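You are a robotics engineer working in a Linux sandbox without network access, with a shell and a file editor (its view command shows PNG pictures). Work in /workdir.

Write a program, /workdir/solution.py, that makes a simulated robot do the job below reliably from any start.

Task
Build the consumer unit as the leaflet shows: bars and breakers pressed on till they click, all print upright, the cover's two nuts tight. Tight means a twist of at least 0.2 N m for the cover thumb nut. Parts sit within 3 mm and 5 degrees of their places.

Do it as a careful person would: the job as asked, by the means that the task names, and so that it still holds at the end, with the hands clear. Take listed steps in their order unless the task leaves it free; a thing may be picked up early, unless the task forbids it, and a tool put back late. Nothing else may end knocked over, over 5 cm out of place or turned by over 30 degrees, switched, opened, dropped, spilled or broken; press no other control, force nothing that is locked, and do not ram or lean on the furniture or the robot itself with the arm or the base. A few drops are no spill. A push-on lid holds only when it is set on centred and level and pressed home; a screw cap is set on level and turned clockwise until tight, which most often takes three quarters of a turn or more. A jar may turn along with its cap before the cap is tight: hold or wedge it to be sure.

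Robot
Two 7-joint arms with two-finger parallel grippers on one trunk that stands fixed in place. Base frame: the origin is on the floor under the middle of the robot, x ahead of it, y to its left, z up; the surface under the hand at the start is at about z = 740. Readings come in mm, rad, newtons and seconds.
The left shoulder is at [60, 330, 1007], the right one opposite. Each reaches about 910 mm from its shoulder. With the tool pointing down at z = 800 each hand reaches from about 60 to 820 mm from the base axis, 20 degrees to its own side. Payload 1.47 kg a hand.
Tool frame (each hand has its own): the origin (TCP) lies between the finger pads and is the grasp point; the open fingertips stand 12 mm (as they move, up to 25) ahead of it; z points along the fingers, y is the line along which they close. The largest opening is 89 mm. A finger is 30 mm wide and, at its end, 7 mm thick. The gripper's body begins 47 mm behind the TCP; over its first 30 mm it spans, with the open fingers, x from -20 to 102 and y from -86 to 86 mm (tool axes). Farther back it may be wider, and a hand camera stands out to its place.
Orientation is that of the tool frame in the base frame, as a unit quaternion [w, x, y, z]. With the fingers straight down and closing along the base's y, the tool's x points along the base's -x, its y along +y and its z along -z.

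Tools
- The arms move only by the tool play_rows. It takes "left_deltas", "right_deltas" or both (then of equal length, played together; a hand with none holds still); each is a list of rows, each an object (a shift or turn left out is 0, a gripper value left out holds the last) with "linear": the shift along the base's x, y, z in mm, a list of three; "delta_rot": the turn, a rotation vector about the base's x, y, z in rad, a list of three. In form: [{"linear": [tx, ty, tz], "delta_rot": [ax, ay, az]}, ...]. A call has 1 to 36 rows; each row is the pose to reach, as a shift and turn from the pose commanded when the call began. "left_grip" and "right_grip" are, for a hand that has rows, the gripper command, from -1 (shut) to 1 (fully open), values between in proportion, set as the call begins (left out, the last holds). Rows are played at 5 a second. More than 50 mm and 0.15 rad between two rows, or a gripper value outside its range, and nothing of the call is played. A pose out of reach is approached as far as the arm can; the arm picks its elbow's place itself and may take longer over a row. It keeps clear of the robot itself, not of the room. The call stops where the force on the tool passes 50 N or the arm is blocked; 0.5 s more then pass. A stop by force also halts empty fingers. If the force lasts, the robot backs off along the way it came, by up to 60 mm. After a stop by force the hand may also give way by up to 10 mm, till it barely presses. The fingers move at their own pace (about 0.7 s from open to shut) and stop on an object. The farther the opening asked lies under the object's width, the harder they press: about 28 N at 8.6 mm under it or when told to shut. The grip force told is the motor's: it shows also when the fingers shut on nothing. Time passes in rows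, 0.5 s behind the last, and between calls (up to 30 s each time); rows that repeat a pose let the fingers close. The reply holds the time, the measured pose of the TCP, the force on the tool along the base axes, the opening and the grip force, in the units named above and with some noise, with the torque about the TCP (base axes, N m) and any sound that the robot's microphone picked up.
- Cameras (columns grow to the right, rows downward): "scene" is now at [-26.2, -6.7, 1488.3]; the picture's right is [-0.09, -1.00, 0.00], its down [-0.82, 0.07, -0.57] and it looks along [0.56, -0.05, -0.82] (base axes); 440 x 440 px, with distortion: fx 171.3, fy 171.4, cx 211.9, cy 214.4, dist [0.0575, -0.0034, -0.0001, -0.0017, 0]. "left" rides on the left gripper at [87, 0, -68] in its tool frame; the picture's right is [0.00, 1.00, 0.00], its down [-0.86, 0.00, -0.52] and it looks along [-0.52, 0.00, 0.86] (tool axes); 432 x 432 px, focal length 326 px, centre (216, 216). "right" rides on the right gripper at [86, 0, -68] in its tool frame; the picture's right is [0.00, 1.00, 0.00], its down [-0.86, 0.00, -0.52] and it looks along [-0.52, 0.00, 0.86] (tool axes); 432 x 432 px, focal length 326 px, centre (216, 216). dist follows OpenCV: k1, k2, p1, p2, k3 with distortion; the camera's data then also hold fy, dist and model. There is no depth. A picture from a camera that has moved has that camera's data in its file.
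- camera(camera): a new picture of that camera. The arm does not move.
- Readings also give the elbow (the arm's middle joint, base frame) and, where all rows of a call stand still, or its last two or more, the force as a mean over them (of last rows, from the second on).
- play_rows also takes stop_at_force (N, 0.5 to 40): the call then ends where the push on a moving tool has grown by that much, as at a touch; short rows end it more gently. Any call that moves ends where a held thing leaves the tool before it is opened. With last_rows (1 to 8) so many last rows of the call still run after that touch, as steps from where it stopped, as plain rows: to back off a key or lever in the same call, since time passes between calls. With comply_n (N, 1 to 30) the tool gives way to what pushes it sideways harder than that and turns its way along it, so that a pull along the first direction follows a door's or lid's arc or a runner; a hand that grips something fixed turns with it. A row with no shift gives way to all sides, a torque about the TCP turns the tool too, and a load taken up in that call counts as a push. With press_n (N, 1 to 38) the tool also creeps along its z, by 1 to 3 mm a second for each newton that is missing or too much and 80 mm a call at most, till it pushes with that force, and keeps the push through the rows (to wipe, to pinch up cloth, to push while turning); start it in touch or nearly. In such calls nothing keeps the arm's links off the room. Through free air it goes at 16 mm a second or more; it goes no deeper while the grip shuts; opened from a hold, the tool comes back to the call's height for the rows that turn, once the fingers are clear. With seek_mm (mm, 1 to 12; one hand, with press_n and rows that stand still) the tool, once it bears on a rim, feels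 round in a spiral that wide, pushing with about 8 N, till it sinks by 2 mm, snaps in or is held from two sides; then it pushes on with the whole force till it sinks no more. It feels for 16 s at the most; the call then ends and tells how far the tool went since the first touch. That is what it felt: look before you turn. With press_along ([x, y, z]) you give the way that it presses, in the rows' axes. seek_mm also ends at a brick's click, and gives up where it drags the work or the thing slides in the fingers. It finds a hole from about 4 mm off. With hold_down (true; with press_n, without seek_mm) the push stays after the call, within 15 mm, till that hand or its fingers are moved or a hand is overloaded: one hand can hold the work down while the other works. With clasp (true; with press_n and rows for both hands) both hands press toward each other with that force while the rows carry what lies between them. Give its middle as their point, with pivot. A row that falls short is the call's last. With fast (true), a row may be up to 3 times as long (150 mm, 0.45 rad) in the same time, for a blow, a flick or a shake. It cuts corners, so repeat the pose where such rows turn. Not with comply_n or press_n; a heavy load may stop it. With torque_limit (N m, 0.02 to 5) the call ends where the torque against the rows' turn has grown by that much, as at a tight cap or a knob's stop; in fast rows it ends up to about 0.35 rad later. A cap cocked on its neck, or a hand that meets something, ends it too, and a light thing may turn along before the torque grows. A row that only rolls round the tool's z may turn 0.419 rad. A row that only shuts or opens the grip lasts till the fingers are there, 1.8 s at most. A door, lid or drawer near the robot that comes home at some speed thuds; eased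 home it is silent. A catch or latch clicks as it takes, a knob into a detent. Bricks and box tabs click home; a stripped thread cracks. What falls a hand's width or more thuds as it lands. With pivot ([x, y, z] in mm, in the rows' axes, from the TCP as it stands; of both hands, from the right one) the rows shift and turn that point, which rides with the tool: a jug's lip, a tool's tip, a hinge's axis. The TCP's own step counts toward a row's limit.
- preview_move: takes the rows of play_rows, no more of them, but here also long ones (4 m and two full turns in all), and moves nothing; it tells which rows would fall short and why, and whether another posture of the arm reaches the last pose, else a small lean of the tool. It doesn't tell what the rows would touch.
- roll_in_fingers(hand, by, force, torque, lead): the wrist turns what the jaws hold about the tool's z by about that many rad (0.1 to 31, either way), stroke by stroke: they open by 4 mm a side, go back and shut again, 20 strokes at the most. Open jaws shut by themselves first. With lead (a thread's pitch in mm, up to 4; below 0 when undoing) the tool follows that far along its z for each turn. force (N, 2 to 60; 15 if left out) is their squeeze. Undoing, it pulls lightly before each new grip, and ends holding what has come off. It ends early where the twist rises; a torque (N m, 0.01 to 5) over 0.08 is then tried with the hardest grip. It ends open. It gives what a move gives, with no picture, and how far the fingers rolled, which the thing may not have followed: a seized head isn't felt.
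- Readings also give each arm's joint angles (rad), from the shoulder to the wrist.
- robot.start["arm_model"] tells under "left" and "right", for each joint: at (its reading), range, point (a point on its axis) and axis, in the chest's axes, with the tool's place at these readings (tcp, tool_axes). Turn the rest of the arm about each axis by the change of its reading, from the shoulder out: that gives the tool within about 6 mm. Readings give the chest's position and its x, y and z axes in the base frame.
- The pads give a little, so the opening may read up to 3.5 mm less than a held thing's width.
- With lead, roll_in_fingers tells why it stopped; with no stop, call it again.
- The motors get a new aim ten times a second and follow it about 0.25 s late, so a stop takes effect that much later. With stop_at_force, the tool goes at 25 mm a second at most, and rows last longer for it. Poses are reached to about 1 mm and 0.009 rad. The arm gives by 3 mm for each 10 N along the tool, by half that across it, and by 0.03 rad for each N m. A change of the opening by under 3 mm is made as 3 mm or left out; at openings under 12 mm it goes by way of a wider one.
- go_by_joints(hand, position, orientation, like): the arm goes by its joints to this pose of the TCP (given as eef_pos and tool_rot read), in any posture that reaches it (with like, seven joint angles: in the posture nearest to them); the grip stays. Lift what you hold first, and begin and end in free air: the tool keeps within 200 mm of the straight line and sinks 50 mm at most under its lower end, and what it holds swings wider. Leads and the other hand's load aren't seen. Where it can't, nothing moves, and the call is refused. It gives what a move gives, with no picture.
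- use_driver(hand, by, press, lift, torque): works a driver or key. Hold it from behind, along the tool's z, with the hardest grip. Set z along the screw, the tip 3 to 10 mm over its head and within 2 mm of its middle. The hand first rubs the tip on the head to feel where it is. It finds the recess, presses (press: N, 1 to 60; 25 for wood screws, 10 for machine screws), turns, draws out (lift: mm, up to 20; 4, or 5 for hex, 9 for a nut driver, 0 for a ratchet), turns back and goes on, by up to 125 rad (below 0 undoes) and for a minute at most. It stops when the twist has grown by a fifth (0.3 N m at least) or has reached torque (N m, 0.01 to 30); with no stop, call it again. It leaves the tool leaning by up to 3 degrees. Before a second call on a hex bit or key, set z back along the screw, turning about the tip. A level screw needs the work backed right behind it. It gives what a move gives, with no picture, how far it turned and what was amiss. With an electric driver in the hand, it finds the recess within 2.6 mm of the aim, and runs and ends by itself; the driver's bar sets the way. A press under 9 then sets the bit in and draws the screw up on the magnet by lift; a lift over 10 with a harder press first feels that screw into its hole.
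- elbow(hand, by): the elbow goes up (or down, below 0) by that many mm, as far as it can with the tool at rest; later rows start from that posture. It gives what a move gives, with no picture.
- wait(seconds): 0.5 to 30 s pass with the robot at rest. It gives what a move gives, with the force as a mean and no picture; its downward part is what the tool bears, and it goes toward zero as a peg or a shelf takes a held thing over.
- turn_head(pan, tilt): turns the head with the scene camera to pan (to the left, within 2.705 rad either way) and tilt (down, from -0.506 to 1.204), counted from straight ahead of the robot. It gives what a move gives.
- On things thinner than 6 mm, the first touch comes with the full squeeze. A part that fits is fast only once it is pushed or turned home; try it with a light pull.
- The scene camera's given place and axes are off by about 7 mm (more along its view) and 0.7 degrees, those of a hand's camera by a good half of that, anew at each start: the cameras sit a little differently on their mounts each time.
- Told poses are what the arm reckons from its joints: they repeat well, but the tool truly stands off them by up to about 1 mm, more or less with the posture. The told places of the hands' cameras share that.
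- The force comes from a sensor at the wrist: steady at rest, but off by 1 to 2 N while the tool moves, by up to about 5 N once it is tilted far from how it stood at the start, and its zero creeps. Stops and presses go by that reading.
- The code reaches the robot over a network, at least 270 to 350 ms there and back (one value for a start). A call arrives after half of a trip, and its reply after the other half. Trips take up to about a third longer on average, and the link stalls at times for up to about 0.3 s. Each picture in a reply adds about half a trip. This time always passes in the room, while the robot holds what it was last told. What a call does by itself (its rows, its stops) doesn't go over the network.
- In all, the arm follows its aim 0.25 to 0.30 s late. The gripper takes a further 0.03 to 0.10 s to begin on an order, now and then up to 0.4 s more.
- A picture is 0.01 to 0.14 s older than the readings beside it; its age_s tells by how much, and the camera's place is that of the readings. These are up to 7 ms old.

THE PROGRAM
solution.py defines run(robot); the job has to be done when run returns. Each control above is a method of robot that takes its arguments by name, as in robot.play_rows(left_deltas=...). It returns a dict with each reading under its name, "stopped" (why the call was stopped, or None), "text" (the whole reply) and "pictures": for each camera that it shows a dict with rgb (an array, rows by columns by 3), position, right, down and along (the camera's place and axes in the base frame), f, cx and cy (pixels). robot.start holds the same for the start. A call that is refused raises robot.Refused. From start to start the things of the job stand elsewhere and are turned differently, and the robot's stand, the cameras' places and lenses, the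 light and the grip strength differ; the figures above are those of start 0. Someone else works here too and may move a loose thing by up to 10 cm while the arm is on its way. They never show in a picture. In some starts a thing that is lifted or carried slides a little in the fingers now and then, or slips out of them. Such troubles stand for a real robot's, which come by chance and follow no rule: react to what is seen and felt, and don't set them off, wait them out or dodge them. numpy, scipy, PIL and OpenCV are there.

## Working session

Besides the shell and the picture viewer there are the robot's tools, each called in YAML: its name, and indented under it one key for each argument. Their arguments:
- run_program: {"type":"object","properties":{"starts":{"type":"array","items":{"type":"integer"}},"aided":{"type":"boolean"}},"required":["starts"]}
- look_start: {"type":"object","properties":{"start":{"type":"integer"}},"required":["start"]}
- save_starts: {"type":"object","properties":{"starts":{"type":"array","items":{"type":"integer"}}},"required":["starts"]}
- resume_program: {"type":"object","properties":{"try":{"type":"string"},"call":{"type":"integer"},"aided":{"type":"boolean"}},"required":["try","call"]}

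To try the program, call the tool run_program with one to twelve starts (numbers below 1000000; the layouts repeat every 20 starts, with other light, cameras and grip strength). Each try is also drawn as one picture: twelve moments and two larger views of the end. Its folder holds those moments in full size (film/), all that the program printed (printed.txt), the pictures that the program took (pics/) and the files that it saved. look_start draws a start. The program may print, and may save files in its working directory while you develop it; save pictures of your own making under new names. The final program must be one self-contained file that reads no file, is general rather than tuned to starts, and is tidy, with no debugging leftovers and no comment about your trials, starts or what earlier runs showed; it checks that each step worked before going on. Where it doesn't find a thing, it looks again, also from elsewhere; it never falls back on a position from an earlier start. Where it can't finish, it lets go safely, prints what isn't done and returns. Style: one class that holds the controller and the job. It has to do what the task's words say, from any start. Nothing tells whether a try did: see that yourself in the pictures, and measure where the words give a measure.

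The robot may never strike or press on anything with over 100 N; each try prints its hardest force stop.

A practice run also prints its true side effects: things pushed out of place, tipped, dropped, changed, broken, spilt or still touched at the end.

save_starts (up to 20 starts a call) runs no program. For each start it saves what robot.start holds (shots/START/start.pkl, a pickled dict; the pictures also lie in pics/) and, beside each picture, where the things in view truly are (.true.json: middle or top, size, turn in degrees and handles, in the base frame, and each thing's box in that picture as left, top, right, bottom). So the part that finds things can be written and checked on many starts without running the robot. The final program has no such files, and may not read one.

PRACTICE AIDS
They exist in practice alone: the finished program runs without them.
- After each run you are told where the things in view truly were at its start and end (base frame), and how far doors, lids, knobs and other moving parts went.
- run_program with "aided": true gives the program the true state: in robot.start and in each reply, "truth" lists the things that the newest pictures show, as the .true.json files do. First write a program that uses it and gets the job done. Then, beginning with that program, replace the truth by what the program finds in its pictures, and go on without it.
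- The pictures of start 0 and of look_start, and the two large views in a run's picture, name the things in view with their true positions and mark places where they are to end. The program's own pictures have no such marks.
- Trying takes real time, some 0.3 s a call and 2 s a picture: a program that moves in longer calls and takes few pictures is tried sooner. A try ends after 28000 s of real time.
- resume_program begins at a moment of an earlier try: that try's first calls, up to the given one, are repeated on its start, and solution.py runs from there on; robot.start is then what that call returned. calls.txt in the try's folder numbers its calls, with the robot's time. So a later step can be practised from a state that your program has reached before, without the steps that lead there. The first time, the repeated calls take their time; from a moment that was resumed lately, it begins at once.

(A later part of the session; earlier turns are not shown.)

```bash
cd /workdir; cat src/p7_job.py
```

```text
    # ------------------------------------------------------------ handling the parts

    def close_on(self, hand, name, grasp, pose, first_shot, slack):
        """Glides from the stand-off to a grasp, feeling its way, and grips; notes how the part is held."""
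        tool, opening, shape = pose @ grasp.tools[0], self.width(hand), self.shape(name)
        self.glide(hand, tool @ shift(-0.9 * STAND_OFF * Z))
        self.glide(hand, tool, stop_at_force=7, step=5)
        gripped = apart(self.tool(hand), tool)[0] < 3
        if gripped:
            self.settle(hand, tool, within=1.0)
            self.open_to(hand, 0)
            gripped = self.grips(hand, grasp)
        if not gripped:
            self.open_to(hand, opening)
            self.nudge(hand, -STAND_OFF * tool[:3, 2])
            raise RuntimeError("the fingers did not get hold of it")
        shot = self.shoot(hand)
        pose = self.fit(shape, pose, [first_shot, shot], self.others(name), slack, reaches=(6, 4, 3, 2, 2))
        off = inverse(shot.tool) @ pose @ grasp.tools[0]
        pose = frame(turn(Y, turn_vector(off[:3, :3])[1]), off[:3, 3] * (1, 0, 1)) @ inverse(grasp.tools[0])
        self.held[hand] = SimpleNamespace(name=name, pose=pose, grasp=grasp, doubts=0,
                                          shape=self.traced(shape, shot.tool @ pose, shot))

    def let_go(self, hand, gap=2.5):
        """Opens the fingers a little; gives the part's name and pose."""
        held = self.held.pop(hand)
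        pose = self.tool(hand) @ held.pose
        self.open_to(hand, held.grasp.widths[0] + 2 * gap)
        return held.name, pose

    def pick(self, name):
        """Grips a part and lifts it; one that cannot be gripped where it lies is drawn aside instead."""
        plan = self.plan_pick(name)
        if not plan or len(self.missed) % 3 == 2:
            self.missed += self.missed[-1:]
            return self.drag(name)
        hand, grasp = plan
        planned, gaps = self.poses[name] @ grasp.tools, (8, 5, 2.5)
        rooms = np.array([self.finger_room(planned, grasp.widths, gap, self.solids(name), 3)[0] for gap in gaps])
        self.open_to(hand, grasp.widths[0] + 2 * gaps[np.argmax(rooms >= rooms[-1] - 0.1)])
        self.go_to(hand, self.stood_off(planned[0]), planned[0])
        shot = self.shoot(hand)
        self.recheck(shot, name)
        distance, angle = apart(self.poses[name] @ grasp.tools[0], planned[0])
        if distance > 12 or angle > 0.2 or not np.isfinite(self.hold_costs(name, grasp, self.poses[name])[0]):
            raise RuntimeError("it has to be taken in another way")
        slack, pose = self.slack(name), self.poses.pop(name)
        self.lost[name] = pose[:3, 3]
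        self.missed.append(grasp.tools[0])
        self.close_on(hand, name, grasp, pose, shot, slack)
        gripped = self.tool(hand)
        if self.nudge(hand, CARRY_HEIGHT * Z, step=5, stop_at_force=9):
            self.command("wait", seconds=1)
            if self.grips(hand, grasp):
                self.clicked.add(name)   # if it is then seen in its place, it was fast there already
            self.glide(hand, gripped, step=5, stop_at_force=9)
            self.let_go(hand)
            raise RuntimeError("it does not come up with the hand")
        del self.lost[name], self.missed[-1]
        self.track(hand)

    def drag(self, name):
        hand, tool, way = self.plan_drag(name)
        self.open_to(hand, 50)
        self.go_to(hand, self.stood_off(tool), tool)
        self.recheck(self.shoot(hand), name)
        self.lost[name] = self.poses.pop(name)[:3, 3]
        self.open_to(hand, 0)
        self.glide(hand, shift(-5 * Z) @ tool, stop_at_force=3, step=4)
        self.push(hand, 4, way, stop_at_force=12)
        self.nudge(hand, CARRY_HEIGHT * Z, step=15)

    def hand_over(self, giver, grasp, pose):
        taker, held = OTHER[giver], self.held[giver]
        self.open_to(taker, grasp.widths[0] + 12)
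        self.go_to(giver, pose @ inverse(held.pose))
        self.track(giver)
        tool = self.tool(giver) @ held.pose @ grasp.tools[0]
        self.go_to(taker, self.stood_off(tool), tool, make_way=False)
        shot = self.shoot(taker)
        seen, score, _ = self.measure(held.name, self.slid_poses(giver)[:20], [shot], IN_THE_AIR)
        if score < POOR_FIT:
            raise RuntimeError("it cannot be made out in the fingers")
        self.check_facing(held, seen, shot)
        giver_boxes = self.tool(giver) @ gripper_boxes(self.width(giver))
        if self.finger_room(seen @ grasp.tools, grasp.widths, 6, giver_boxes)[0] < 0:
            raise RuntimeError("it has slid into the way")
        self.close_on(taker, held.name, grasp, seen, shot, IN_THE_AIR)
        self.let_go(giver, gap=5)
        self.nudge(giver, -STAND_OFF * self.tool(giver)[:3, 2])
        self.track(taker)

    def put_down(self, hand):
        """Lays the held part on bare table."""
        tool = self.plan_put_down(hand) @ inverse(self.held[hand].pose)
        self.go_to(hand, shift(CARRY_HEIGHT * Z) @ tool, tool)
        self.lower(hand)

    def lower(self, hand):
        """Lowers the held part till it touches and leaves it there, to be found anew."""
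        start = self.tool(hand)
        self.nudge(hand, (self.table - 10 - lowest(start @ self.hand_boxes(hand))) * Z, stop_at_force=3, step=4)
        name, pose = self.let_go(hand, gap=4)
        self.lost[name], self.laid[name] = pose[:3, 3], pose[:3, 2]
        self.glide(hand, start)

    def pass_on(self, hand):
        """Takes a held part to its place, or to the other hand, or back to the table."""
        name, grasp = self.held[hand].name, self.held_grasp(hand)
        costs, meeting = self.seat_costs(hand, name, grasp)[:, 0], [np.inf]
        if name in BARS + MODULES and costs.min() > HAND_OVER_COST + 3:
            meeting = self.plan_hand_over(hand, name, grasp, np.zeros(1))
        if self.held[hand].doubts > 2:
            self.put_down(hand)
        elif meeting[0] + 1 < costs.min():
            self.hand_over(hand, *meeting[2:])
        elif np.isfinite(costs.min()):
            self.seat(hand, self.seats(name)[costs.argmin()])
        else:
            self.put_down(hand)

    # ------------------------------------------------------------ building

    def seat(self, hand, seat):
        """Lowers the held part to its place, steered by pictures of it and the base, and leaves it there."""
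        held = self.held[hand]
        name, shape = held.name, self.shape(held.name)
        entry, aside = shape.entry * Z, -3 * X * (name in MODULES)

        def goal(offset=0 * Z):
            return self.poses["base"] @ shift(offset) @ seat @ inverse(held.pose)

        def look():
            self.recheck(self.track(hand), "base")
            if not np.isfinite(self.hold_costs(name, self.held_grasp(hand), self.poses["base"] @ seat, True)[0]):
                raise RuntimeError("it has slid too far in the fingers")

        def height():
            return self.tool(hand)[2, 3] - goal()[2, 3]

        self.go_to(hand, self.over_seat(name, goal(aside)), goal())
        look()
        self.settle(hand, self.over_seat(name, goal(aside)), held.pose[:3, 3], within=1.2)
        if self.glide(hand, goal(aside + entry), stop_at_force=7, step=5):
            raise RuntimeError("it met something on its way down")
        look()
        self.settle(hand, goal(entry), held.pose[:3, 3])
        self.clicked.discard(name)
        self.glide(hand, goal(-2 * Z), stop_at_force=4, step=3)
        newtons, low_enough = (10, 6.5) if name in BARS + MODULES else (4, 2.5)
        self.push(hand, newtons, comply_n=1.5)
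        for reach in (1.2, 1.8, 2.6):
            if height() > low_enough:
                self.wiggle(hand, 4, reach, 1 / max(shape.radius, 80), self.tool(hand)[:3, :3] @ held.pose[:3, 3])
                self.push(hand, newtons, comply_n=1.5)
        off = self.tool(hand)[:3, 3] - goal()[:3, 3]
        self.push(hand, 1, comply_n=1.5)
        if name in NUTS and off[2] < -3.5:   # upside down, it slides over the thread
            self.mistook(held, UPSIDE_DOWN)
        if off[2] > low_enough or length(off[:2]) > 3.2:
            raise RuntimeError("it does not go down to its place")
        if KINDS[name].shape == "double" and name not in self.clicked:
            self.lean(hand)
        self.let_go(hand)
        self.placed[name] = seat
        self.glide(hand, self.over_seat(name, self.tool(hand)), step=15)

    def lean(self, hand):
        """Leans a wide module on what stands beside it, since it would not keep its balance on the clip."""
        along, across = self.poses["base"][:3, :2].T
        foot = self.tool(hand)[:3, :3] @ self.held[hand].pose[:3, 3]
        self.push(hand, 1, 1.2 * along, swing=0.02 * across, comply_n=4, pivot=foot.tolist())

    def push(self, hand, newtons, way=(0, 0, 0), **options):
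        """Presses straight down with a force while the tool shifts sideways."""
        return self.nudge(hand, way, step=0.7, hold=5, press_n=newtons, press_along=[0, 0, -1], **options)

    def wiggle(self, hand, newtons, reach, twist=0.0, pivot=(0, 0, 0)):
        """Moves the tool to and fro while it presses down, so that a part goes in where it fits."""
        waves = reach * np.sin(np.outer(np.arange(1, 37) * np.pi / 18, (3, 4, 5)))
        rows = [{"linear": [x, y, 0], "delta_rot": [0, 0, twist * arc]} for x, y, arc in waves.tolist()]
        return self.command("play_rows", **{hand + "_deltas": rows}, press_n=newtons, press_along=[0, 0, -1],
                            pivot=[float(v) for v in pivot])

    def press_till_click(self, hand, name, tool):
        """Presses harder and harder, and steers against the arm's give so that the part stays upright."""
        at_rest, drift, steered = self.force(hand), np.zeros(3), np.zeros(3)
        self.glide(hand, shift(-2 * Z) @ tool, stop_at_force=4, step=3)
        for newtons in (6, 10, 14, 18, 22, 26, 30, 34, 38):
            miss = (tool[:3, 3] - self.tool(hand)[:3, 3] + GIVE * (self.force(hand) - at_rest)) * (1, 1, 0)
            drift += 0.4 * miss * (newtons > 6)
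            steered += miss + drift
            stopped = self.push(hand, newtons, miss + drift)
            if stopped or name in self.clicked:
                break
        for reach in (1.2, 2.2):
            if not stopped and name not in self.clicked:
                stopped = self.wiggle(hand, newtons, reach)
        if not stopped and name not in self.clicked:
            stopped = self.nudge(hand, 0.15 * steered - 4 * Z, step=0.5, hold=2)
        for share in (2 / 3, 1 / 3, 0.05):
            if not stopped:
                stopped = self.push(hand, max(share * newtons, 1), -steered / 3)

    def inspect(self, hand, name):
        """Raises unless a part is seen to stand in its place."""
        shot = self.shoot(hand)
        self.recheck(shot, "base")
        if not self.stands(name, self.placed[name], [shot], fast=name in self.clicked and name in BARS + MODULES):
            self.clicked.discard(name)
            pose, score = self.near_seat(name, self.placed.pop(name), [shot])
            if score > CLEAR_FIT:
                self.poses[name] = pose
            else:
                self.lost[name] = pose[:3, 3]
            raise RuntimeError("it does not stand in its place")

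    def hover(self, choices, rise, name):
        """Takes a hand over the handiest of some series of tool poses at a part, given in the base's frame."""
        plans = []
        for hand, (index, tools) in itertools.product(HANDS, enumerate(self.poses["base"] @ choices)):
            cost, postures = self.reach(hand, tools, shift(rise * Z) @ tools)
            room = clearance(tools[:, None] @ gripper_boxes(NUT_WIDTH + 6), self.obstacles("base", name)).min()
            lean = 1 + tools[0, 2, 2]
            plans.append((cost.mean() + 2 * np.ptp(postures[:, 6]) + 80 * lean + 100 * (room < 3), hand, index))
        _, hand, index = min(plans)
        tool = self.poses["base"] @ choices[index, 0]
        self.go_to(hand, shift(rise * Z) @ tool, tool)
        return hand, index

    def press_home(self, name):
        """Presses on a part with the shut fingers, beside its toggle, till it clicks."""
        top = KINDS[name].seat + ((0, 3, 62) if name in MODULES else (0, 0, 27))
        upright = frame(turn(Z, [0, np.pi]) @ turn(X, np.pi), top + finger_tip(0) * Z)
        leans = [spin(axis, lean, top) for axis in [X] + [Y] * (name in BARS) for lean in (-0.25, -0.12, 0.12, 0.25)]
        presses = np.concatenate([upright] + [lean @ upright for lean in leans])
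        rise = max(CARRY_HEIGHT - top[2], 45)
        hand, index = self.hover(presses[:, None], rise, name)
        self.open_to(hand, 50)
        self.inspect(hand, name)
        if name not in self.clicked:
            tool = self.poses["base"] @ presses[index]
            self.open_to(hand, 0)
            self.settle(hand, shift(20 * Z) @ tool, within=0.8)
            self.press_till_click(hand, name, tool)
            self.nudge(hand, rise * Z, step=15)
            self.open_to(hand, 50)
            self.inspect(hand, name)
        if name not in self.clicked:
            self.poses[name] = self.poses["base"] @ self.placed.pop(name)
            raise RuntimeError("it does not click")

    def fasten(self, name):
        """Makes a part fast that stands in its place."""
        if name in NUTS:
            self.tighten(name)
        elif name == "cover":
            self.inspect(min(HANDS, key=lambda hand: apart(self.tool(hand), self.poses["base"])[0]), name)
        else:
            self.press_home(name)
        del self.placed[name]
        self.count_as_done(name)
        self.missed, self.unsure = [], name == MODULES[-1]

    def count_as_done(self, name, done=True):
        """Adds a part to the base's model, or takes it out again."""
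        self.done = [part for part in PARTS if (done if part == name else part in self.done)]
        self.shapes["base"] = base_shape([
            (KINDS[part].paint if material == "paint" else material, shift(KINDS[part].seat) @ b)
            for part in self.done if part not in NUTS for material, b in self.shape(part).parts])

    def tighten(self, name):
        """Turns a nut down its stud in short strokes, with the fingers set off to clear the modules."""
        stud = KINDS[name].seat * (1, 1, 0) + (RIM + 9.5 + finger_tip(NUT_WIDTH)) * Z
        holds = frame(turn(Z, [0, np.pi]) @ turn(X, np.pi), stud + 10 * np.sign(stud[0]) * X)
        hand, index = self.hover(spin(Z, [0, STROKE / 2, -STROKE / 2], stud) @ holds[:, None], 50, name)
        self.open_to(hand, NUT_WIDTH + 5)
        self.inspect(hand, name)
        middle, axis = self.poses["base"] @ holds[index], place(inverse(holds[index]), stud)

        def stroke(angle, sink, opening, **options):
            """Sets the fingers, then turns about the stud to an angle from the middle."""
            now = self.tool(hand)[:3, :3]
            swing = (angle + angle_about(Z, now[:, 1], middle[:3, 1])) * Z
            return self.nudge(hand, -sink * Z, swing, delay=3, pivot=(now @ axis).tolist(),
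                              **self.grip(hand, opening), **options)

        def twist():
            lever = self.tool(hand)[:3, :3] @ axis / 1000
            return self.state[hand + "_wrist_torque"][2] - np.cross(lever, self.force(hand))[2]

        def final_twist():
            """Turns on in small steps, and gives the most twist that the nut holds at rest."""
            slack, most = twist(), 0.0
            for angle in STROKE / 2 - 0.04 * np.arange(1, 20):
                if most < 1.2 * TIGHT:
                    stroke(angle, 0, 0, hold=2)
                    most = max(most, twist() - slack)
            return most

        self.settle(hand, shift(50 * Z) @ middle, within=0.8)
        if self.glide(hand, middle, stop_at_force=7, step=5):
            raise RuntimeError("the fingers met something")
        snug, held = False, 0.0
        for count in range(45):
            stroke(STROKE / 2, -0.8 * (count > 0 and not snug), NUT_WIDTH + 5, fast=True, roll=0.35)
            if snug:
                held, snug = final_twist(), False
            else:
                snug = bool(stroke(-STROKE / 2, 0.8, 0, torque_limit=0.8 * TIGHT, roll=0.14))
            if held > TIGHT:
                break
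        stroke(0, 0, NUT_WIDTH + 5)
        self.nudge(hand, 30 * Z, step=15)
        lift = finger_tip(0) - finger_tip(NUT_WIDTH) + 6.5
        top = self.feel(hand, self.poses["base"] @ shift(lift * Z) @ holds[index])
        if held <= TIGHT or top > self.table + RIM + 3 + NUT_HEIGHT + 1.5:
            raise RuntimeError("it does not turn down tight")
        print(f"The {name} is tight at {held:.2f} N m.")

    def feel(self, hand, tool):
        """The height at which the shut fingers touch something on their way down to a pose."""
        start = self.tool(hand)
        self.open_to(hand, 0)
        self.glide(hand, tool, stop_at_force=4, step=3)
        height = self.tool(hand)[2, 3] - finger_tip(0)
        self.glide(hand, shift(20 * Z) @ start, step=15)
        return height

    def back_off(self):
        """Lifts the hands clear of the things on the table."""
        for hand in HANDS:
            rise = self.table + CARRY_HEIGHT - lowest(self.tool(hand) @ self.hand_boxes(hand))
            if rise > 10:
                self.nudge(hand, rise * Z, step=15)

    def next_part(self):
        return next((name for name in PARTS if name not in self.done), None)

    def advance(self):
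        """Takes the next step of the job."""
        name = self.next_part()
        if not self.calibrated:
            return self.explore()
        for needed in ["base"] + [name] * (not self.held and name not in self.placed):
            if needed not in self.poses:
                self.lost.setdefault(needed, None)
        if self.lost:
            self.search()
        elif self.held:
            self.pass_on(next(iter(self.held)))
        elif self.unsure:
            self.look_over()
        elif name in self.placed:
            self.fasten(name)
        else:
            self.pick(name)

    def recover(self, troubles):
        """Gets clear after a step has failed; after several, everything is to be looked over."""
        if len(self.held) == 2:
            self.let_go(next(iter(self.held)), gap=5)
        for held in self.held.values():
            held.doubts += 1
        self.unsure = troubles % 3 == 0 or self.unsure and bool(self.held)
        self.back_off()

    def install(self):
        """Works on the next part till it is fast; gives what went wrong if it cannot."""
        name, troubles = self.next_part(), []
        for _ in range(60):
            try:
                self.advance()
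            except Exception as trouble:
                troubles.append(str(trouble))
                    self.recover(len(troubles))
            if name in self.done:
                return None
            if len(troubles) > 12 or sum("not found" in trouble for trouble in troubles) > 2:
                break
        return troubles[-1] if troubles else "it never came to its place"

    def withdraw(self):
        """Lays down whatever is still held and takes both hands away."""
        for step, hand in itertools.product((self.put_down, self.lower, self.park), HANDS):
            with contextlib.suppress(RuntimeError, self.robot.Refused):
                if hand in self.held or step == self.park:
                    step(hand)

    def build(self):
        trouble = None
        while self.next_part() and not trouble:
            trouble = self.install()
        self.withdraw()
        if trouble:
            left = ", ".join(name for name in PARTS if name not in self.done)
            print(f"Stopped at the {self.next_part()}: {trouble}. Not done: {left}.")


def run(robot):
    Builder(robot).build()
```

```bash
cd /workdir; cat src/p4_vision.py
```

```text
    # ------------------------------------------------------------ seeing

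    def shoot(self, hand):
        """A picture with the tool's pose and the parts of the robot that may block the view."""
        self.command("wait", seconds=0.5)
        picture = self.robot.camera(camera=hand)["pictures"][hand]
        rgb, f, other = np.asarray(picture["rgb"], np.uint8), picture["f"], OTHER[hand]
        blockers = [self.tool(hand) @ gripper_boxes(self.width(hand))[:8],
                    self.tool(other) @ gripper_boxes(self.width(other)), self.forward(other, self.joints(other))[1]]
        return SimpleNamespace(
            hand=hand, rgb=rgb.astype("f4"), tool=self.tool(hand), blockers=np.concatenate(blockers),
            lens=np.array([[f, 0, picture["cx"] - 0.5], [0, f, picture["cy"] - 0.5], [0, 0, 1]]),
            level=max(np.percentile(rgb.max(-1), 90), 1.0))

    def camera(self, shot):
        return shot.tool @ self.mount[shot.hand]

    def project(self, shot, points):
        """The pixels of points, and their depths."""
        camera = self.camera(shot)
        rays = (points - camera[:3, 3]) @ camera[:3, :3] @ shot.lens.T
        return rays[..., :2] / np.maximum(rays[..., 2:], 1), rays[..., 2]

    def in_sight(self, shot, points, solids):
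        """Which points lie in the picture with neither the solids nor the robot before them."""
        pixels, depth = self.project(shot, points)
        seen = (depth > 20) & (pixels > 4).all(1) & (pixels < shot.rgb.shape[0] - 5).all(1)
        eye = self.camera(shot)[:3, 3]
        seen[seen] = ~hidden(points[seen], eye, solids)
        seen[seen] = ~hidden(points[seen], eye, shot.blockers, skin=-1.8)
        return seen

    @staticmethod
    def sample(shot, pixels):
        pixels = np.asarray(pixels, np.float32)
        flat = pixels.reshape(len(pixels), -1, 2)
        colours = cv2.remap(shot.rgb, flat, None, cv2.INTER_LINEAR, borderMode=cv2.BORDER_REPLICATE)
        return colours.reshape(pixels.shape[:-1] + (3,))

    def balanced(self, shot, colours):
        """Colours without the camera's cast, on a scale where the picture's bright parts are 1."""
        return colours * (self.gains[shot.hand] / shot.level).astype("f4")

    def likeness(self, colours, material):
        """How well balanced colours match a material, from 0 to 1; brass may also glint."""
        low, high = np.float32(COLOURS[material]).T
        hsv = cv2.cvtColor(colours.reshape(1, -1, 3), cv2.COLOR_RGB2HSV)[0]
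        off = hsv - (low + high) / 2
        off[:, 0] = ((off[:, 0] + 180) % 360 - 180) * (hsv[:, 1] > 0.14)
        off = np.maximum(abs(off) - (high - low) / 2, 0) / np.float32((0.3 * (high - low)[0], 0.07, 0.07))
        match = np.exp(-0.5 * dot(off, off)).reshape(colours.shape[:-1])
        return np.maximum(match, self.likeness(colours, "glint")) if material == "brass" else match

    def find_edges(self, shot, points, ways, reach):
        """For points on model edges, the picture's nearest strong edge within a reach in pixels.

        Gives the edges' normals in the picture, the offsets along them and the contrasts.
        """
        pixels = self.project(shot, points)[0]
        along = unit(self.project(shot, points + 0.1 * ways)[0] - pixels)
        normals = along[:, ::-1] * (1, -1)
        steps = np.arange(-reach - 1, reach + 1.01, 0.5)
        across = pixels[:, None] + normals[:, None] * steps[:, None]
        profile = sum(self.sample(shot, across + k * along[:, None]) for k in (-1.2, 0, 1.2)) / 3
        slope = length(profile[:, 2:] - profile[:, :-2])
        before, at, after = slope[:, :-2], slope[:, 1:-1], slope[:, 2:]
        steps = steps[2:-2]
        merit = np.sqrt(at) * (at >= before) * (at >= after) * np.exp(-0.5 * (steps / reach) ** 2)
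        best = np.arange(len(points)), merit.argmax(1)
        bend = np.minimum(before[best] - 2 * at[best] + after[best], -1e-6)
        offsets = steps[best[1]] + 0.25 * np.clip((before[best] - after[best]) / bend, -1, 1)
        contrast = (merit[best] > 0) * at[best] / (profile.mean((1, 2)) + 0.25 * shot.level)
        return normals, offsets, contrast

    def edge_equations(self, shot, points, ways, reach):
        """Robustly weighted edge offsets, and their change per mm that each point moves."""
        normals, offsets, contrast = self.find_edges(shot, points, ways, reach)
        pixels = self.project(shot, points)[0]
        rates = np.stack([dot(self.project(shot, points + 0.01 * axis)[0] - pixels, normals) / 0.01
                          for axis in (X, Y, Z)], 1)
        weights = np.clip((contrast - 0.03) / 0.09, 0, 1)
        return rates, offsets, weights

    @staticmethod
    def solve(rows, offsets, weights, reach, prior, drift):
        """One robust least-squares step, drawn back by the prior against the drift so far."""
        step = np.zeros(rows.shape[1])
        for scale in (reach, reach / 2.5, reach / 5):
            trust = weights / (1 + ((offsets - rows @ step) / scale) ** 2) ** 2
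            normal = (rows.T * trust) @ rows + np.diag(prior)
            step = np.linalg.solve(normal, (rows.T * trust) @ offsets - prior * drift)
        return step

    @staticmethod
    def motion_rows(rates, points, axes, pivot):
        """The offsets' change with a shift along, and a turn about, axes through a pivot."""
        return np.hstack([rates @ axes, np.cross(points - pivot, rates) @ axes])

    @staticmethod
    def nudged(pose, step, axes, pivot):
        angle = axes @ step[3:]
        return shift(axes @ step[:3]) @ spin(unit(angle), length(angle), pivot) @ pose

    def fit(self, shape, pose, shots, others, slack=ON_TABLE, axes=np.eye(3), reaches=(5, 3, 2)):
        """Moves a shape till its edges lie on those in the pictures.

        `slack` tells how far it may be off along and about the axes; `others` may hide it.
        """
        drift, seen = np.zeros(6), None
        for reach in reaches:
            points, ways = place(pose, shape.edges), rotate(pose[:3, :3], shape.edge_ways)
            if seen is None or reach == reaches[-1]:
                solids = np.concatenate([pose @ shape.boxes, others])
                seen = [self.in_sight(shot, points, solids) for shot in shots]
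            found = [(points[s],) + self.edge_equations(shot, points[s], ways[s], reach)
                     for shot, s in zip(shots, seen) if s.any()]
            if not found:
                break
            points, rates, offsets, weights = map(np.concatenate, zip(*found))
            pivot = place(pose, shape.centre)
            step = self.solve(self.motion_rows(rates, points, axes, pivot), offsets, weights,
                              reach, np.asarray(slack) ** -2.0, drift)
            pose, drift = self.nudged(pose, step, axes, pivot), drift + step
        return pose

    def judge(self, shape, pose, shots, others, paints):
        """How well the pictures bear out a shape at a pose.

        Gives the share of it in view, the share of its edges found and, for each paint,
        how well its colours match.
        """
        solids = np.concatenate([pose @ shape.boxes, others])
        points, ways = place(pose, shape.edges), rotate(pose[:3, :3], shape.edge_ways)
        faces, normals = place(pose, shape.faces), rotate(pose[:3, :3], shape.normals)
        hits, colours, materials, share = [], [], [], 0.0
        for shot in shots:
            eye = self.camera(shot)[:3, 3]
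            seen = self.in_sight(shot, points, solids)
            if seen.sum() < 8:
                continue
            share = max(share, seen.sum() / (~hidden(points, eye, pose @ shape.boxes)).sum())
            _, offsets, contrast = self.find_edges(shot, points[seen], ways[seen], 2)
            hits.append(np.clip((contrast - 0.03) / 0.05, 0, 1) * np.exp(-0.5 * (offsets / 0.9) ** 2))
            seen = dot(unit(eye - faces), normals) > 0.35
            seen[seen] = self.in_sight(shot, faces[seen], solids)
            if seen.any():
                colours.append(self.balanced(shot, self.sample(shot, self.project(shot, faces[seen])[0])))
                materials.append(shape.materials[seen])
        if not colours:
            return 0.0, 0.0, dict.fromkeys(paints, 0.0)
        colours, materials = np.concatenate(colours), np.concatenate(materials)
        match = {}
        for paint in paints:
            fits = [self.likeness(colours[materials == m], paint if m == "paint" else m).mean()
                    for m in np.unique(materials)]
            match[paint] = np.exp(np.log(np.maximum(fits, 0.01)).mean())
            if paint and "paint" not in materials:
                match[paint] *= 0.5
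        return share, np.concatenate(hits).mean(), match

    def overhead(self, shots, weights, area, height, cell):
        """The pictures laid onto a level plane: their colours, and their edges by doubled angle."""
        plane = np.array([[cell, 0, area[0, 0]], [0, cell, area[0, 1]], [0, 0, height], [0, 0, 1]])
        size = tuple(int(n) + 1 for n in (area[1] - area[0]) / cell)
        colours, edges = np.zeros(size[::-1] + (3,), "f4"), np.zeros(size[::-1] + (2,), "f4")
        total = np.full(size[::-1] + (1,), 1e-6, "f4")
        for shot, weight in zip(shots, weights):
            camera = self.camera(shot)
            warp = dict(M=shot.lens @ inverse(camera)[:3] @ plane, dsize=size,
                        flags=cv2.INTER_LINEAR | cv2.WARP_INVERSE_MAP)
            blur = 0.35 * cell * shot.lens[0, 0] / abs(camera[2, 3] - height)
            view = cv2.warpPerspective(self.balanced(shot, cv2.GaussianBlur(shot.rgb, None, blur)), **warp)
            weight = cv2.erode(cv2.warpPerspective(weight, **warp), None)[..., None]
            logs = cv2.log(view + 0.2)
            gx, gy = cv2.Sobel(logs, -1, 1, 0, scale=1 / 8), cv2.Sobel(logs, -1, 0, 1, scale=1 / 8)
            add = np.ones((1, 3), "f4")
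            xx, xy, yy = (cv2.transform(product, add) for product in (gx * gx, gx * gy, gy * gy))
            edges += weight * np.dstack([xx - yy, 2 * xy]) / (xx + yy + 0.006)[..., None]
            colours += weight * view
            total += weight
        return colours / total, cv2.GaussianBlur(edges / total, None, 0.7)

    def view_weights(self, shot, solids, height=0.0):
        """Favours the pixels that look straight down; leaves out the fingers, and solids above a height."""
        camera, size = self.camera(shot), shot.rgb.shape[0]
        columns, rows = np.meshgrid(*[np.linspace(0, size - 1, 24)] * 2)
        rays = unit(np.dstack([columns, rows, np.ones_like(rows)]) @ inverse(shot.lens).T @ camera[:3, :3].T)
        weights = cv2.resize(np.clip(-rays[..., 2], 0, 1).astype("f4") ** 8, (size, size))
        solids = np.concatenate([shot.blockers[:8], solids])
        corners = place(solids[:, None], list(itertools.product((-1, 1), repeat=3)))
        corners = corners[corners[..., 2].max(1) > height]
        corners[..., 2] = np.maximum(corners[..., 2], height)
        for pixels, depths in zip(*self.project(shot, corners)):
            if depths.min() > 5:
                cv2.fillConvexPoly(weights, cv2.convexHull(pixels.astype(np.int32)), 0)
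        return weights

    def lying(self, shape, rest, position=(0, 0), yaw=0.0, ground=0.0):
        """The pose of a shape that rests on the table with its centre over a position."""
        pose = frame(turn(Z, yaw) @ rest)
        pose[:2, 3] = position - place(pose, shape.centre)[:2]
        pose[2, 3] = self.table + ground - lowest(pose @ shape.boxes)
        return pose

    def template(self, shape, rest):
        """The edges and the faces that a resting shape shows from above, about its centre."""
        def some(mask, count):
            own = np.flatnonzero(mask)
            return own[np.linspace(0, len(own) - 1, min(len(own), count)).astype(int)]

        pose = self.lying(shape, rest)
        solids, sky = pose @ shape.boxes, np.array([0, 0, 1e5])
        points, ways = place(pose, shape.edges), rotate(rest, shape.edge_ways)
        level = (abs(ways[:, 2]) < 0.7) & (points[:, 2] < self.table + 100)
        if shape.box_edges:
            level &= ~hidden(points + 0.1 * Z, sky, solids, skin=-0.01)
        level = some(level, min(90, int(20 + 0.7 * shape.radius)))
        faces = place(pose, shape.faces)
        top = (rotate(rest, shape.normals)[:, 2] > 0.3) & (faces[:, 2] < self.table + 100)
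        top &= ~hidden(faces, sky, solids)
        top = [i for material in np.unique(shape.materials) for i in some(top & (shape.materials == material), 14)]
        return points[level], np.arctan2(ways[level, 1], ways[level, 0]), faces[top], shape.materials[top]

    def propose(self, shape, rest, paints, views, area, count, grounds=(0,)):
        """The likeliest poses of a resting shape with their scores, by sliding its template over overhead views."""
        cell = 3.0 if shape.radius < 100 else 6.0
        points, angles, faces, materials = self.template(shape, rest)
        reach = int(length(np.concatenate([points, faces])[:, :2]).max() / cell) + 2

        @functools.cache
        def response(level, key):
            colours, edges = views(self.table + level, cell)
            if isinstance(key, str):
                match = np.max([self.likeness(colours, m) for m in (paints if key == "paint" else [key])], 0)
            else:
                match = -edges @ np.float32([np.cos(key * np.pi / 6), np.sin(key * np.pi / 6)])
            return np.pad((100 * match).astype(np.int16), reach)

        def mean(places, keys, yaw):
            cells = np.round((places @ turn(Z, yaw).T - self.table * Z) / (cell, cell, 6)).astype(int).tolist()
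            totals = np.zeros((len(grounds),) + views(self.table, cell)[1].shape[:2], np.int16)
            for (total, ground), ((i, j, k), key) in itertools.product(zip(totals, grounds), zip(cells, keys)):
                total += response(6 * k + ground, key)[j + reach:, i + reach:][:total.shape[0], :total.shape[1]]
            return np.maximum(totals, 0) * np.float32(0.01 / max(len(keys), 1))

        best, best_yaw = -1, 0
        low, high = shape.yaws if rest[2, 2] == 1 else (-np.pi, np.pi)
        for yaw in np.arange(low, high + 1e-6, np.pi / (reach + 8)):
            bins = (np.round((angles + yaw) * 12 / np.pi).astype(int) % 12).tolist()
            score = mean(points, bins, yaw) * mean(faces, materials, yaw)
            best_yaw = np.where(score > best, np.float32(yaw), best_yaw)
            best = np.maximum(best, score)
        found = []
        for ground, scores, yaws in zip(grounds, best, best_yaw):
            rows, columns = np.nonzero((scores == cv2.dilate(scores, np.ones((9, 9), np.uint8))) & (scores > 0.04))
            order = np.argsort(-scores[rows, columns])[:count]
            found += [(scores[j, i], self.lying(shape, rest, area[0] + cell * np.array([i, j]), yaws[j, i], ground))
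                      for j, i in zip(rows[order], columns[order])]
        return found
```

```bash
cd /workdir; cat src/p5_search.py
```

```text
    # ------------------------------------------------------------ finding things

    @staticmethod
    def view(eye, target, heading):
        """The tool pose at which the camera looks at a target with the picture's top toward a heading."""
        along = unit(target - eye)
        right = unit(np.cross(along, heading))
        return frame(np.stack(np.broadcast_arrays(right, np.cross(along, right), along), -1), eye) @ inverse(CAMERA)

    def survey(self):
        """Pictures of the whole table from above, each time from other viewpoints."""
        shots, (dx, dy, lean) = [], next(self.surveys)
        for hand, inner, outer in (("left", 100, 400), ("right", -200, -500)):
            if hand not in self.held:
                self.open_to(hand, FULL_OPENING)
            for x, y in ((400, inner), (700, inner), (700, outer), (400, outer)):
                eye = np.array([x + dx, y + dy, self.table + 420])
                with contextlib.suppress(RuntimeError, self.robot.Refused):
                    self.go_to(hand, self.view(eye, eye + (lean, 0, -1), X))
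                    shots.append(self.shoot(hand))
        return shots

    def look_at(self, hand, target, distance, count, leans=(0.25, 0.55)):
        """Pictures of a place from viewpoints that differ as much as the arm allows."""
        compass = turn(Z, np.arange(8) * np.pi / 4)
        eyes = target + distance * (compass[:, None] @ turn(Y, leans) @ Z).reshape(-1, 1, 3)
        tools = self.view(eyes, target, compass @ X).reshape(-1, 4, 4)
        cost, postures = self.reach(hand, tools)
        cost[clearance(tools[:, None] @ self.hand_boxes(hand), self.obstacles(), 30) < 25] = np.inf
        shots = []
        while len(shots) < count and np.isfinite(cost).any():
            best = (cost + 0.05 * ((postures - self.joints(hand)) ** 2).sum(1)).argmin()
            with contextlib.suppress(RuntimeError, self.robot.Refused):
                self.travel(hand, postures[best], tools[best])
                shots.append(self.shoot(hand))
                cost += (tools[:, :3, :3] * tools[best, :3, :3]).sum(1) @ (2, 2, 10)
            cost[best] = np.inf
        return shots

    def calibrate(self, shots):
        """Finds where the cameras sit, and the table's height, from views of the base and the open fingers."""
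        def equations(shot, points, ways, reach, of_base):
            camera = self.camera(shot)
            rates, offsets, weights = self.edge_equations(shot, points, ways, reach)
            rows = np.zeros((len(rates), 3, 6))
            rows[:, 0] = of_base * self.motion_rows(rates, points, np.eye(3), pose[:3, 3])
            rows[:, 1 + HANDS.index(shot.hand)] = -self.motion_rows(rates, points, camera[:3, :3], camera[:3, 3])
            return rows.reshape(-1, 18), offsets, weights * (1 if of_base else 20)

        shape, drift, blends = self.shapes["base"], np.zeros(18), []
        for hand in HANDS:
            own = [shot for shot in shots if shot.hand == hand]
            blends.append(SimpleNamespace(hand=hand, tool=np.eye(4), lens=own[0].lens, level=1.0,
                                          rgb=sum(shot.rgb / np.float32(shot.level) for shot in own) / len(own)))
        prior = np.array((30, 30, 1, 1e-5, 1e-5, 0.5) + 2 * (3, 3, 5, 0.01, 0.01, 0.01)) ** -2.0
        for turn_number, reach in enumerate((10, 10, 8, 6, 4, 9, 5, 3, 2, 2)):
            pose, solids = self.poses["base"], self.solids()
            points, ways = place(pose, shape.edges), rotate(pose[:3, :3], shape.edge_ways)
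            found = [equations(shot, points[seen], ways[seen], reach, True)
                     for shot in shots if (seen := self.in_sight(shot, points, solids)).any()]
            if turn_number >= 5:
                found += [equations(blend, *finger_outline(self.width(blend.hand)), reach, False) for blend in blends]
            step = self.solve(*map(np.concatenate, zip(*found)), reach, prior, drift)
            drift += step
            self.poses["base"] = self.nudged(pose, step[:6], np.eye(3), pose[:3, 3])
            for hand, own in zip(HANDS, step[6:].reshape(2, 6)):
                self.mount[hand] = self.mount[hand] @ self.nudged(np.eye(4), own, np.eye(3), np.zeros(3))
        self.table = self.poses["base"][2, 3]

    def balance(self, shots):
        """Takes each camera's colour cast from the whitest things that it shows."""
        for hand in {shot.hand for shot in shots}:
            colours = np.concatenate([shot.rgb[::4, ::4].reshape(-1, 3) for shot in shots if shot.hand == hand]) + 1
            colours = colours[(colours.max(1) < 250) & (colours.min(1) > 80)]
            pale = colours[colours[:, 2] / colours[:, 0] > np.percentile(colours[:, 2] / colours[:, 0], 85)]
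            self.gains[hand] = np.median(pale.mean(1, keepdims=True) / pale, 0)

    def sighting(self, names, pose, shots, slack, reaches):
        """A guessed pose after fitting, with a score for each of some things of one shape."""
        shape, others = self.shape(names[0]), self.solids()
        pose = self.fit(shape, pose, shots, others, slack, reaches=reaches)
        share, edges, match = self.judge(shape, pose, shots, others, {KINDS[name].paint for name in names})
        scores = {name: min(1, 2 * share) * edges * match[KINDS[name].paint] for name in names}
        return SimpleNamespace(pose=pose, boxes=pose @ shape.boxes, scores=scores)

    def sightings(self, names, shots, views, area):
        """The poses in which things of one shape seem to rest on the table."""
        shape, paints = self.shape(names[0]), {KINDS[name].paint for name in names}
        guesses = [pose for rest in shape.rests
                   for _, pose in self.propose(shape, rest, paints, views, area, 5 + len(names))]
        if shape.box_edges and shape.twins == 1:
            guesses += [pose @ spin(Z, np.pi) for pose in guesses if pose[2, 2] > 0.9]
        reaches = (8, 5, 3, 2) if shape.radius > 100 else (4, 3, 2)
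        return [self.sighting(names, pose, shots, ON_TABLE, reaches) for pose in guesses]

    def note(self, name, pose):
        """Notes where a thing is. A nut looks alike from both sides, so it is taken to lie as it was laid."""
        flipped = name in NUTS and pose[:3, 2] @ self.laid.get(name, Z) < 0
        self.poses[name] = pose @ UPSIDE_DOWN if flipped else pose
        self.lost.pop(name, None)
        if self.on_table(name):
            self.spots.append(place(pose, self.shape(name).centre)[:2])

    def detect(self, names, shots, area, least=FAIR_FIT):
        """Finds things that rest on the table, the large ones first, and notes their poses.

        A weak sighting of a small part only tells where to look for it more closely.
        """
        area = np.array(area, float)
        for keys in (["base"], ["leaflet"], ["cover"], ["busbar", "terminal", "double", "single", "nut"]):
            weights, found = [self.view_weights(shot, self.solids()) for shot in shots], []
            views = functools.cache(functools.partial(self.overhead, shots, weights, area))
            for key in keys:
                wanted = [name for name in names if KINDS[name].shape == key]
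                if wanted:
                    found += self.sightings(wanted, shots, views, area)
            taken, distinct = self.solids(), []
            for seen in sorted(found, key=lambda seen: -max(seen.scores.values())):
                if (max(seen.scores.values()) > (GOOD_FIT if among(seen.pose, self.ruled_out) else min(least, POOR_FIT))
                        and clearance(seen.boxes, taken) > -2.5):
                    taken = np.concatenate([taken, seen.boxes])
                    distinct.append(seen)
            scores = np.array([[seen.scores.get(name, 0) for seen in distinct] for name in names])
            for i, j in zip(*linear_sum_assignment(scores, maximize=True)):
                small = self.shape(names[i]).radius < 100
                if scores[i, j] > (GOOD_FIT if small else least):
                    self.note(names[i], distinct[j].pose)
                elif scores[i, j] > POOR_FIT and small and self.lost[names[i]] is None:
                    self.lost[names[i]] = distinct[j].pose[:3, 3]

    def detect_tumbled(self, name, shots, area):
        """Finds a part that has come to rest anyhow, also on or in other things."""
        shape, area, solids = self.shape(name), np.array(area, float), self.solids()
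        support = np.concatenate([solids, [box(0, 1500, -1200, 1200, 0, self.table)]])

        @functools.cache
        def views(height, cell):
            return self.overhead(shots, [self.view_weights(shot, solids, height) for shot in shots], area, height, cell)

        def gap(pose):
            return abs(clearance(pose @ shape.boxes, support))

        rests, reaches = (ASKEW, (16, 12, 8)) if name == "cover" else (ANYHOW, (8,))
        guesses, found = [], []
        for rest in rests:
            proposed = self.propose(shape, rest, [KINDS[name].paint], views, area, 6, (0, 12, 24, 42, 60))
            guesses += leading([(score, pose) for score, pose in proposed if gap(pose) < 8], shape.centre, 15, 0.5, 5)
        if name in MODULES:
            on_rail = [self.poses["base"] @ frame(turn(Y, tilt), KINDS[name].seat * (0, 1, 1) + (x, 0, 10 * abs(tilt)))
                       for x in range(-72, 73, 6) for tilt in (-0.4, 0, 0.4)]
            guesses += [pose for pose in on_rail if gap(pose) < 8]
        for _ in range(3):
            for guess in guesses:
                seen = self.sighting([name], guess, shots, TUMBLED, reaches + CLOSING_IN)
                doubt = 0.1 * max(gap(seen.pose) - 3, 0) + 0.15 * among(seen.pose, self.mistaken)
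                found.append((seen.scores[name] - doubt, seen.pose))
            guesses = [self.nudged(pose, self.random.normal(0, [4] * 3 + [8 / shape.radius] * 3), np.eye(3),
                                   place(pose, shape.centre)) for pose in 6 * leading(found, shape.centre, 8, 0.5, 6)]
        score, pose = max(found, key=lambda pair: pair[0], default=(0, None))
        if score > 0.4:
            self.note(name, pose)

    def explore(self):
        """Finds the base and the leaflet, calibrates the cameras on the base and finds the parts."""
        self.poses, self.table, self.mount = {}, TABLE, dict.fromkeys(HANDS, CAMERA)
        shots = self.survey()
        self.balance(shots)
        self.detect(["base", "leaflet"], shots, WORKSPACE, ROUGH_FIT)
        if "base" not in self.poses:
            raise RuntimeError("the base is not found")
        close = [shot for hand in HANDS[::-1] for shot in self.look_at(hand, place(self.poses["base"], 20 * Z), 270, 4)]
        self.calibrate(shots + close)
        for hand in HANDS:
            views = [shot for shot in close if shot.hand == hand]
            if self.judge(self.shapes["base"], self.poses["base"], views, NO_BOXES, [])[1] < GOOD_FIT and views:
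                raise RuntimeError("the views of the base do not agree")
        self.calibrated = True
        self.poses.pop("leaflet", None)
        self.lost = {name: None for name in KINDS if name != "base"}
        self.detect(list(self.lost), shots, WORKSPACE)

    def free_hand(self, target):
        """Opens the empty hand that is better placed to look at a point."""
        hand = min((hand for hand in HANDS if hand not in self.held),
                   key=lambda hand: abs(length(self.arms[hand].points[0] - target) - 450))
        self.open_to(hand, FULL_OPENING)
        return hand

    def look_for(self, name, point):
        """Looks for a thing round about a point: in its place, on the table, or lying anyhow."""
        target = np.array([point[0], point[1], self.table])
        shots = self.look_at(self.free_hand(target), target, 340, 3, leans=(0.1, 0.35))
        if not shots:
            return
        if name == self.next_part() and "base" in self.poses:
            seats = [seat for seat in self.seats(name)[:2] if self.stands(name, seat, shots)]
            if seats:
                self.placed[name] = seats[0]
                del self.lost[name]
        self.review(shots, list(self.poses))
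        for other in list(self.lost):
            if self.lost[other] is not None and length(self.lost[other][:2] - target[:2]) < 150 or other == name:
                self.detect([other], shots, (target[:2] - 250, target[:2] + 250), GOOD_FIT)
        if name in self.lost and name in PARTS and "base" in self.poses:
            self.detect_tumbled(name, shots, (target[:2] - 190, target[:2] + 190))

    def follow_leads(self):
        """Looks closely wherever a lost thing was, or seems to be."""
        for _ in range(8):
            name, point = next((lead for lead in self.lost.items() if lead[1] is not None), (None, None))
            if name:
                self.look_for(name, point)
            if name in self.lost:
                self.lost[name] = None
                self.ruled_out.append(point)

    def search(self):
        """Looks for the lost things where they were, then all over the table, then in and on the base and the cover."""
        name = self.next_part()
        self.follow_leads()
        for _ in range(2):
            if self.lost:
                shots = self.survey()
                self.review(shots, list(self.poses))
                self.detect(list(self.lost), shots, WORKSPACE)
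                self.follow_leads()
        for holder in ("base", "cover"):
            if name in self.lost and holder in self.poses:
                self.look_for(name, self.poses[holder][:3, 3])
        if name in self.lost:
            self.detect_tumbled(name, shots, WORKSPACE)
        missing, self.lost = [other for other in ("base", name) if other in self.lost], {}
        if missing:
            raise RuntimeError(f"the {missing[0]} is not found")

    def others(self, name):
        """The boxes of all things but one, at rest or in a hand."""
        return np.concatenate([self.solids(name)] + [self.tool(hand) @ held.pose @ self.shape(held.name).boxes
                                                     for hand, held in self.held.items() if held.name != name])

    def measure(self, name, guesses, shots, slack):
        """Fits a thing to pictures from several guesses.

        Gives the best pose, its score and the share of the thing that is in view.
        """
        shape, paint, others, fits = self.shape(name), KINDS[name].paint, self.others(name), []
        for guess in guesses:
            pose = self.fit(shape, guess, shots, others, slack, reaches=CLOSING_IN)
            share, edges, match = self.judge(shape, pose, shots, others, [paint])
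            fits.append((pose, edges * (1 if name == "base" else np.sqrt(match[paint])), share))
        return max(fits, key=lambda fit: fit[1])

    def faces_away(self, name, pose, shots):
        """Whether pictures show a module's toggle and label the other way round than at a pose."""
        if name not in MODULES:
            return False
        shape, solids, votes = self.shape(name), self.others(name), []
        painted = shape.materials == "paint"
        paints = np.array([b for material, b in shape.parts if material == "paint"])
        for shot, (sign, own) in itertools.product(shots, ((1, pose), (-1, pose @ HALF_TURN))):
            eye, points = self.camera(shot)[:3, 3], place(own, shape.faces[painted])
            sight = unit(points - eye)
            telling = ((dot(sight, rotate(own[:3, :3], shape.normals[painted])) < -0.25)
                       & ~hidden(points + 20 * sight, eye, own @ HALF_TURN @ paints, skin=-0.8)
                       & self.in_sight(shot, points, np.concatenate([own @ shape.boxes, solids])))
            if telling.any():
                colours = self.balanced(shot, self.sample(shot, self.project(shot, points[telling])[0]))
                votes += list(sign * (2 * self.likeness(colours, KINDS[name].paint) - 1))
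        return sum(votes) < -0.25 * (len(votes) + 8)

    def on_table(self, name):
        pose, shape = self.poses[name], self.shape(name)
        level = any(pose[2, :3] @ rest[2] > 0.9999 for rest in shape.rests)
        return level and lowest(pose @ shape.boxes) < self.table + 1.5

    def slack(self, name):
        return NEAR_TABLE if self.on_table(name) else IN_SEAT

    def review(self, shots, names, wanted=None):
        """Refits the things that pictures show well, and a wanted one anyway; what is gone counts as lost."""
        for name in names:
            old, shape = self.poses[name], self.shape(name)
            guess = shift((self.table - lowest(old @ shape.boxes)) * Z) @ old if self.on_table(name) else old
            pose, score, share = self.measure(name, [guess], shots, self.slack(name))
            if name in NUTS and self.on_table(name):
                pose[:3, :3] = old[:3, :3]   # it is round, so its turn means nothing
            if name != wanted and (name == "leaflet" or share < (0.6 if shape.radius < 100 else 0.3)):
                continue
            if score < (GOOD_FIT if name == wanted and name in PARTS else FAIR_FIT):
                self.lost[name] = self.poses.pop(name)[:3, 3]
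                self.mistaken += [self.lost[name]] * (name == wanted)
            elif share > 0.3 or apart(pose, old)[0] > 3:
                self.poses[name] = pose @ HALF_TURN if self.faces_away(name, pose, shots) else pose

    def recheck(self, shot, wanted):
        """Refits a thing and its neighbours to a close picture, and raises if one of them is gone."""
        centre = self.poses[wanted][:3, 3]
        self.review([shot], [name for name, pose in self.poses.items()
                             if length(pose[:3, 3] - centre) < self.shape(name).radius + 90], wanted)
        if self.lost:
            raise RuntimeError(f"the {next(iter(self.lost))} is no longer where it was")

    def near_seat(self, name, seat, shots):
        """The pose in which pictures show a part at or near its place, and its score."""
        guesses = [self.poses["base"] @ seat @ shift(rise * Z) @ spin(Y, tilt)
                   for rise, tilt in ((0, 0), (3, 0), (6, 0), (5, -0.3))]
        pose, score, share = self.measure(name, guesses, shots, IN_SEAT)
        return pose, score * (share > 0.25)

    def stands(self, name, seat, shots, fast=False):
        """Whether pictures show a part upright in its place, and all the way down if it is to be fast there."""
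        pose, score = self.near_seat(name, seat, shots)
        off = place(pose - self.poses["base"] @ seat, self.shape(name).centre)
        height, tilt = (2.2, 0.08) if fast else (11, 0.16) if name in BARS + MODULES else (5, 0.2)
        return (score > GOOD_FIT and length(off[:2]) < 4.5 and off[2] < height and pose[2, 2] > np.cos(tilt)
                and not self.faces_away(name, pose, shots))

    def look_over(self):
        """Checks where the things on the table are, and that the modules are still fast."""
        self.review(self.survey(), list(self.poses))
        modules = [name for name in self.done if name in MODULES]
        if "base" in self.poses and modules and "cover" not in self.done:
            shots = self.look_at(self.free_hand(self.poses["base"][:3, 3]), place(self.poses["base"], 40 * Z), 230, 3)
            self.review(shots, ["base"])
            for name in modules * bool(shots and "base" in self.poses):
                self.count_as_done(name, False)
                if self.stands(name, self.seats(name)[0], shots, fast=True):
                    self.count_as_done(name)
                else:
                    self.clicked.discard(name)
                    self.lost[name] = place(self.poses["base"], KINDS[name].seat)
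        self.unsure = False

    def traced(self, shape, pose, shot):
        """A shape with only the edges that a picture shows well, moved to just where it shows them."""
        points, ways = place(pose, shape.edges), rotate(pose[:3, :3], shape.edge_ways)
        rates, offsets, weights = self.edge_equations(shot, points, ways, 2)
        keep = (weights > 0.6) & self.in_sight(shot, points, pose @ shape.boxes)
        if keep.sum() < 12:
            return shape
        points = points + rates * (offsets / np.maximum(dot(rates, rates), 1e-6))[:, None]
        points += 1.5 * unit(self.camera(shot)[:3, 3] - points)
        return SimpleNamespace(**{**vars(shape), "edges": place(inverse(pose), points[keep]),
                                  "edge_ways": shape.edge_ways[keep]})

    def slid_poses(self, hand):
        """Poses that the part in a hand may have slid to, turning between the pads."""
        held = self.held[hand]
        contact = place(held.pose, held.grasp.contacts[0])
        return np.array([self.tool(hand) @ shift((x, 0, z)) @ spin(Y, angle, contact) @ held.pose
                         for angle in (0, 0.12, -0.12, 0.25, -0.25) for x in (0, 4, -4, 8, -8) for z in (0, 4, -4, 8)])

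    def track(self, hand):
        """Looks whether the part has slid in the fingers, and notes how it lies now; gives the picture."""
        shot = self.shoot(hand)
        held = self.held[hand]
        steady, others = shot.tool @ held.pose, self.others(held.name)

        def merit(pose):
            moved = length(place(pose, held.shape.edges) - place(steady, held.shape.edges)).max()
            return self.judge(held.shape, pose, [shot], others, [])[1] - min(0.06 * np.sqrt(moved), 0.2)

        best = steady
        if merit(steady) < 0.85:
            best = max([steady] + [self.fit(held.shape, guess, [shot], others, IN_HAND, shot.tool[:3, :3], CLOSING_IN)
                                   for guess in self.slid_poses(hand)], key=merit)
        if merit(best) < FAIR_FIT or not self.grips(hand, held.grasp):
            held.doubts += 1
            raise RuntimeError("it cannot be made out in the fingers")
        held.pose = inverse(shot.tool) @ best
        self.check_facing(held, best, shot)
        return shot

    def check_facing(self, held, pose, shot):
        if self.faces_away(held.name, pose, [shot]):
            self.mistook(held, HALF_TURN)

    @staticmethod
    def mistook(held, half_turn):
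        """Notes that a held part is half a turn from how it seemed to be, and raises."""
        held.pose = held.pose @ half_turn
        held.grasp.tools, held.grasp.contacts = half_turn @ held.grasp.tools, place(half_turn, held.grasp.contacts)
        held.shape = SimpleNamespace(**{**vars(held.shape), "edges": place(half_turn, held.shape.edges),
                                        "edge_ways": rotate(half_turn[:3, :3], held.shape.edge_ways)})
        raise RuntimeError("it is the other way round")
```

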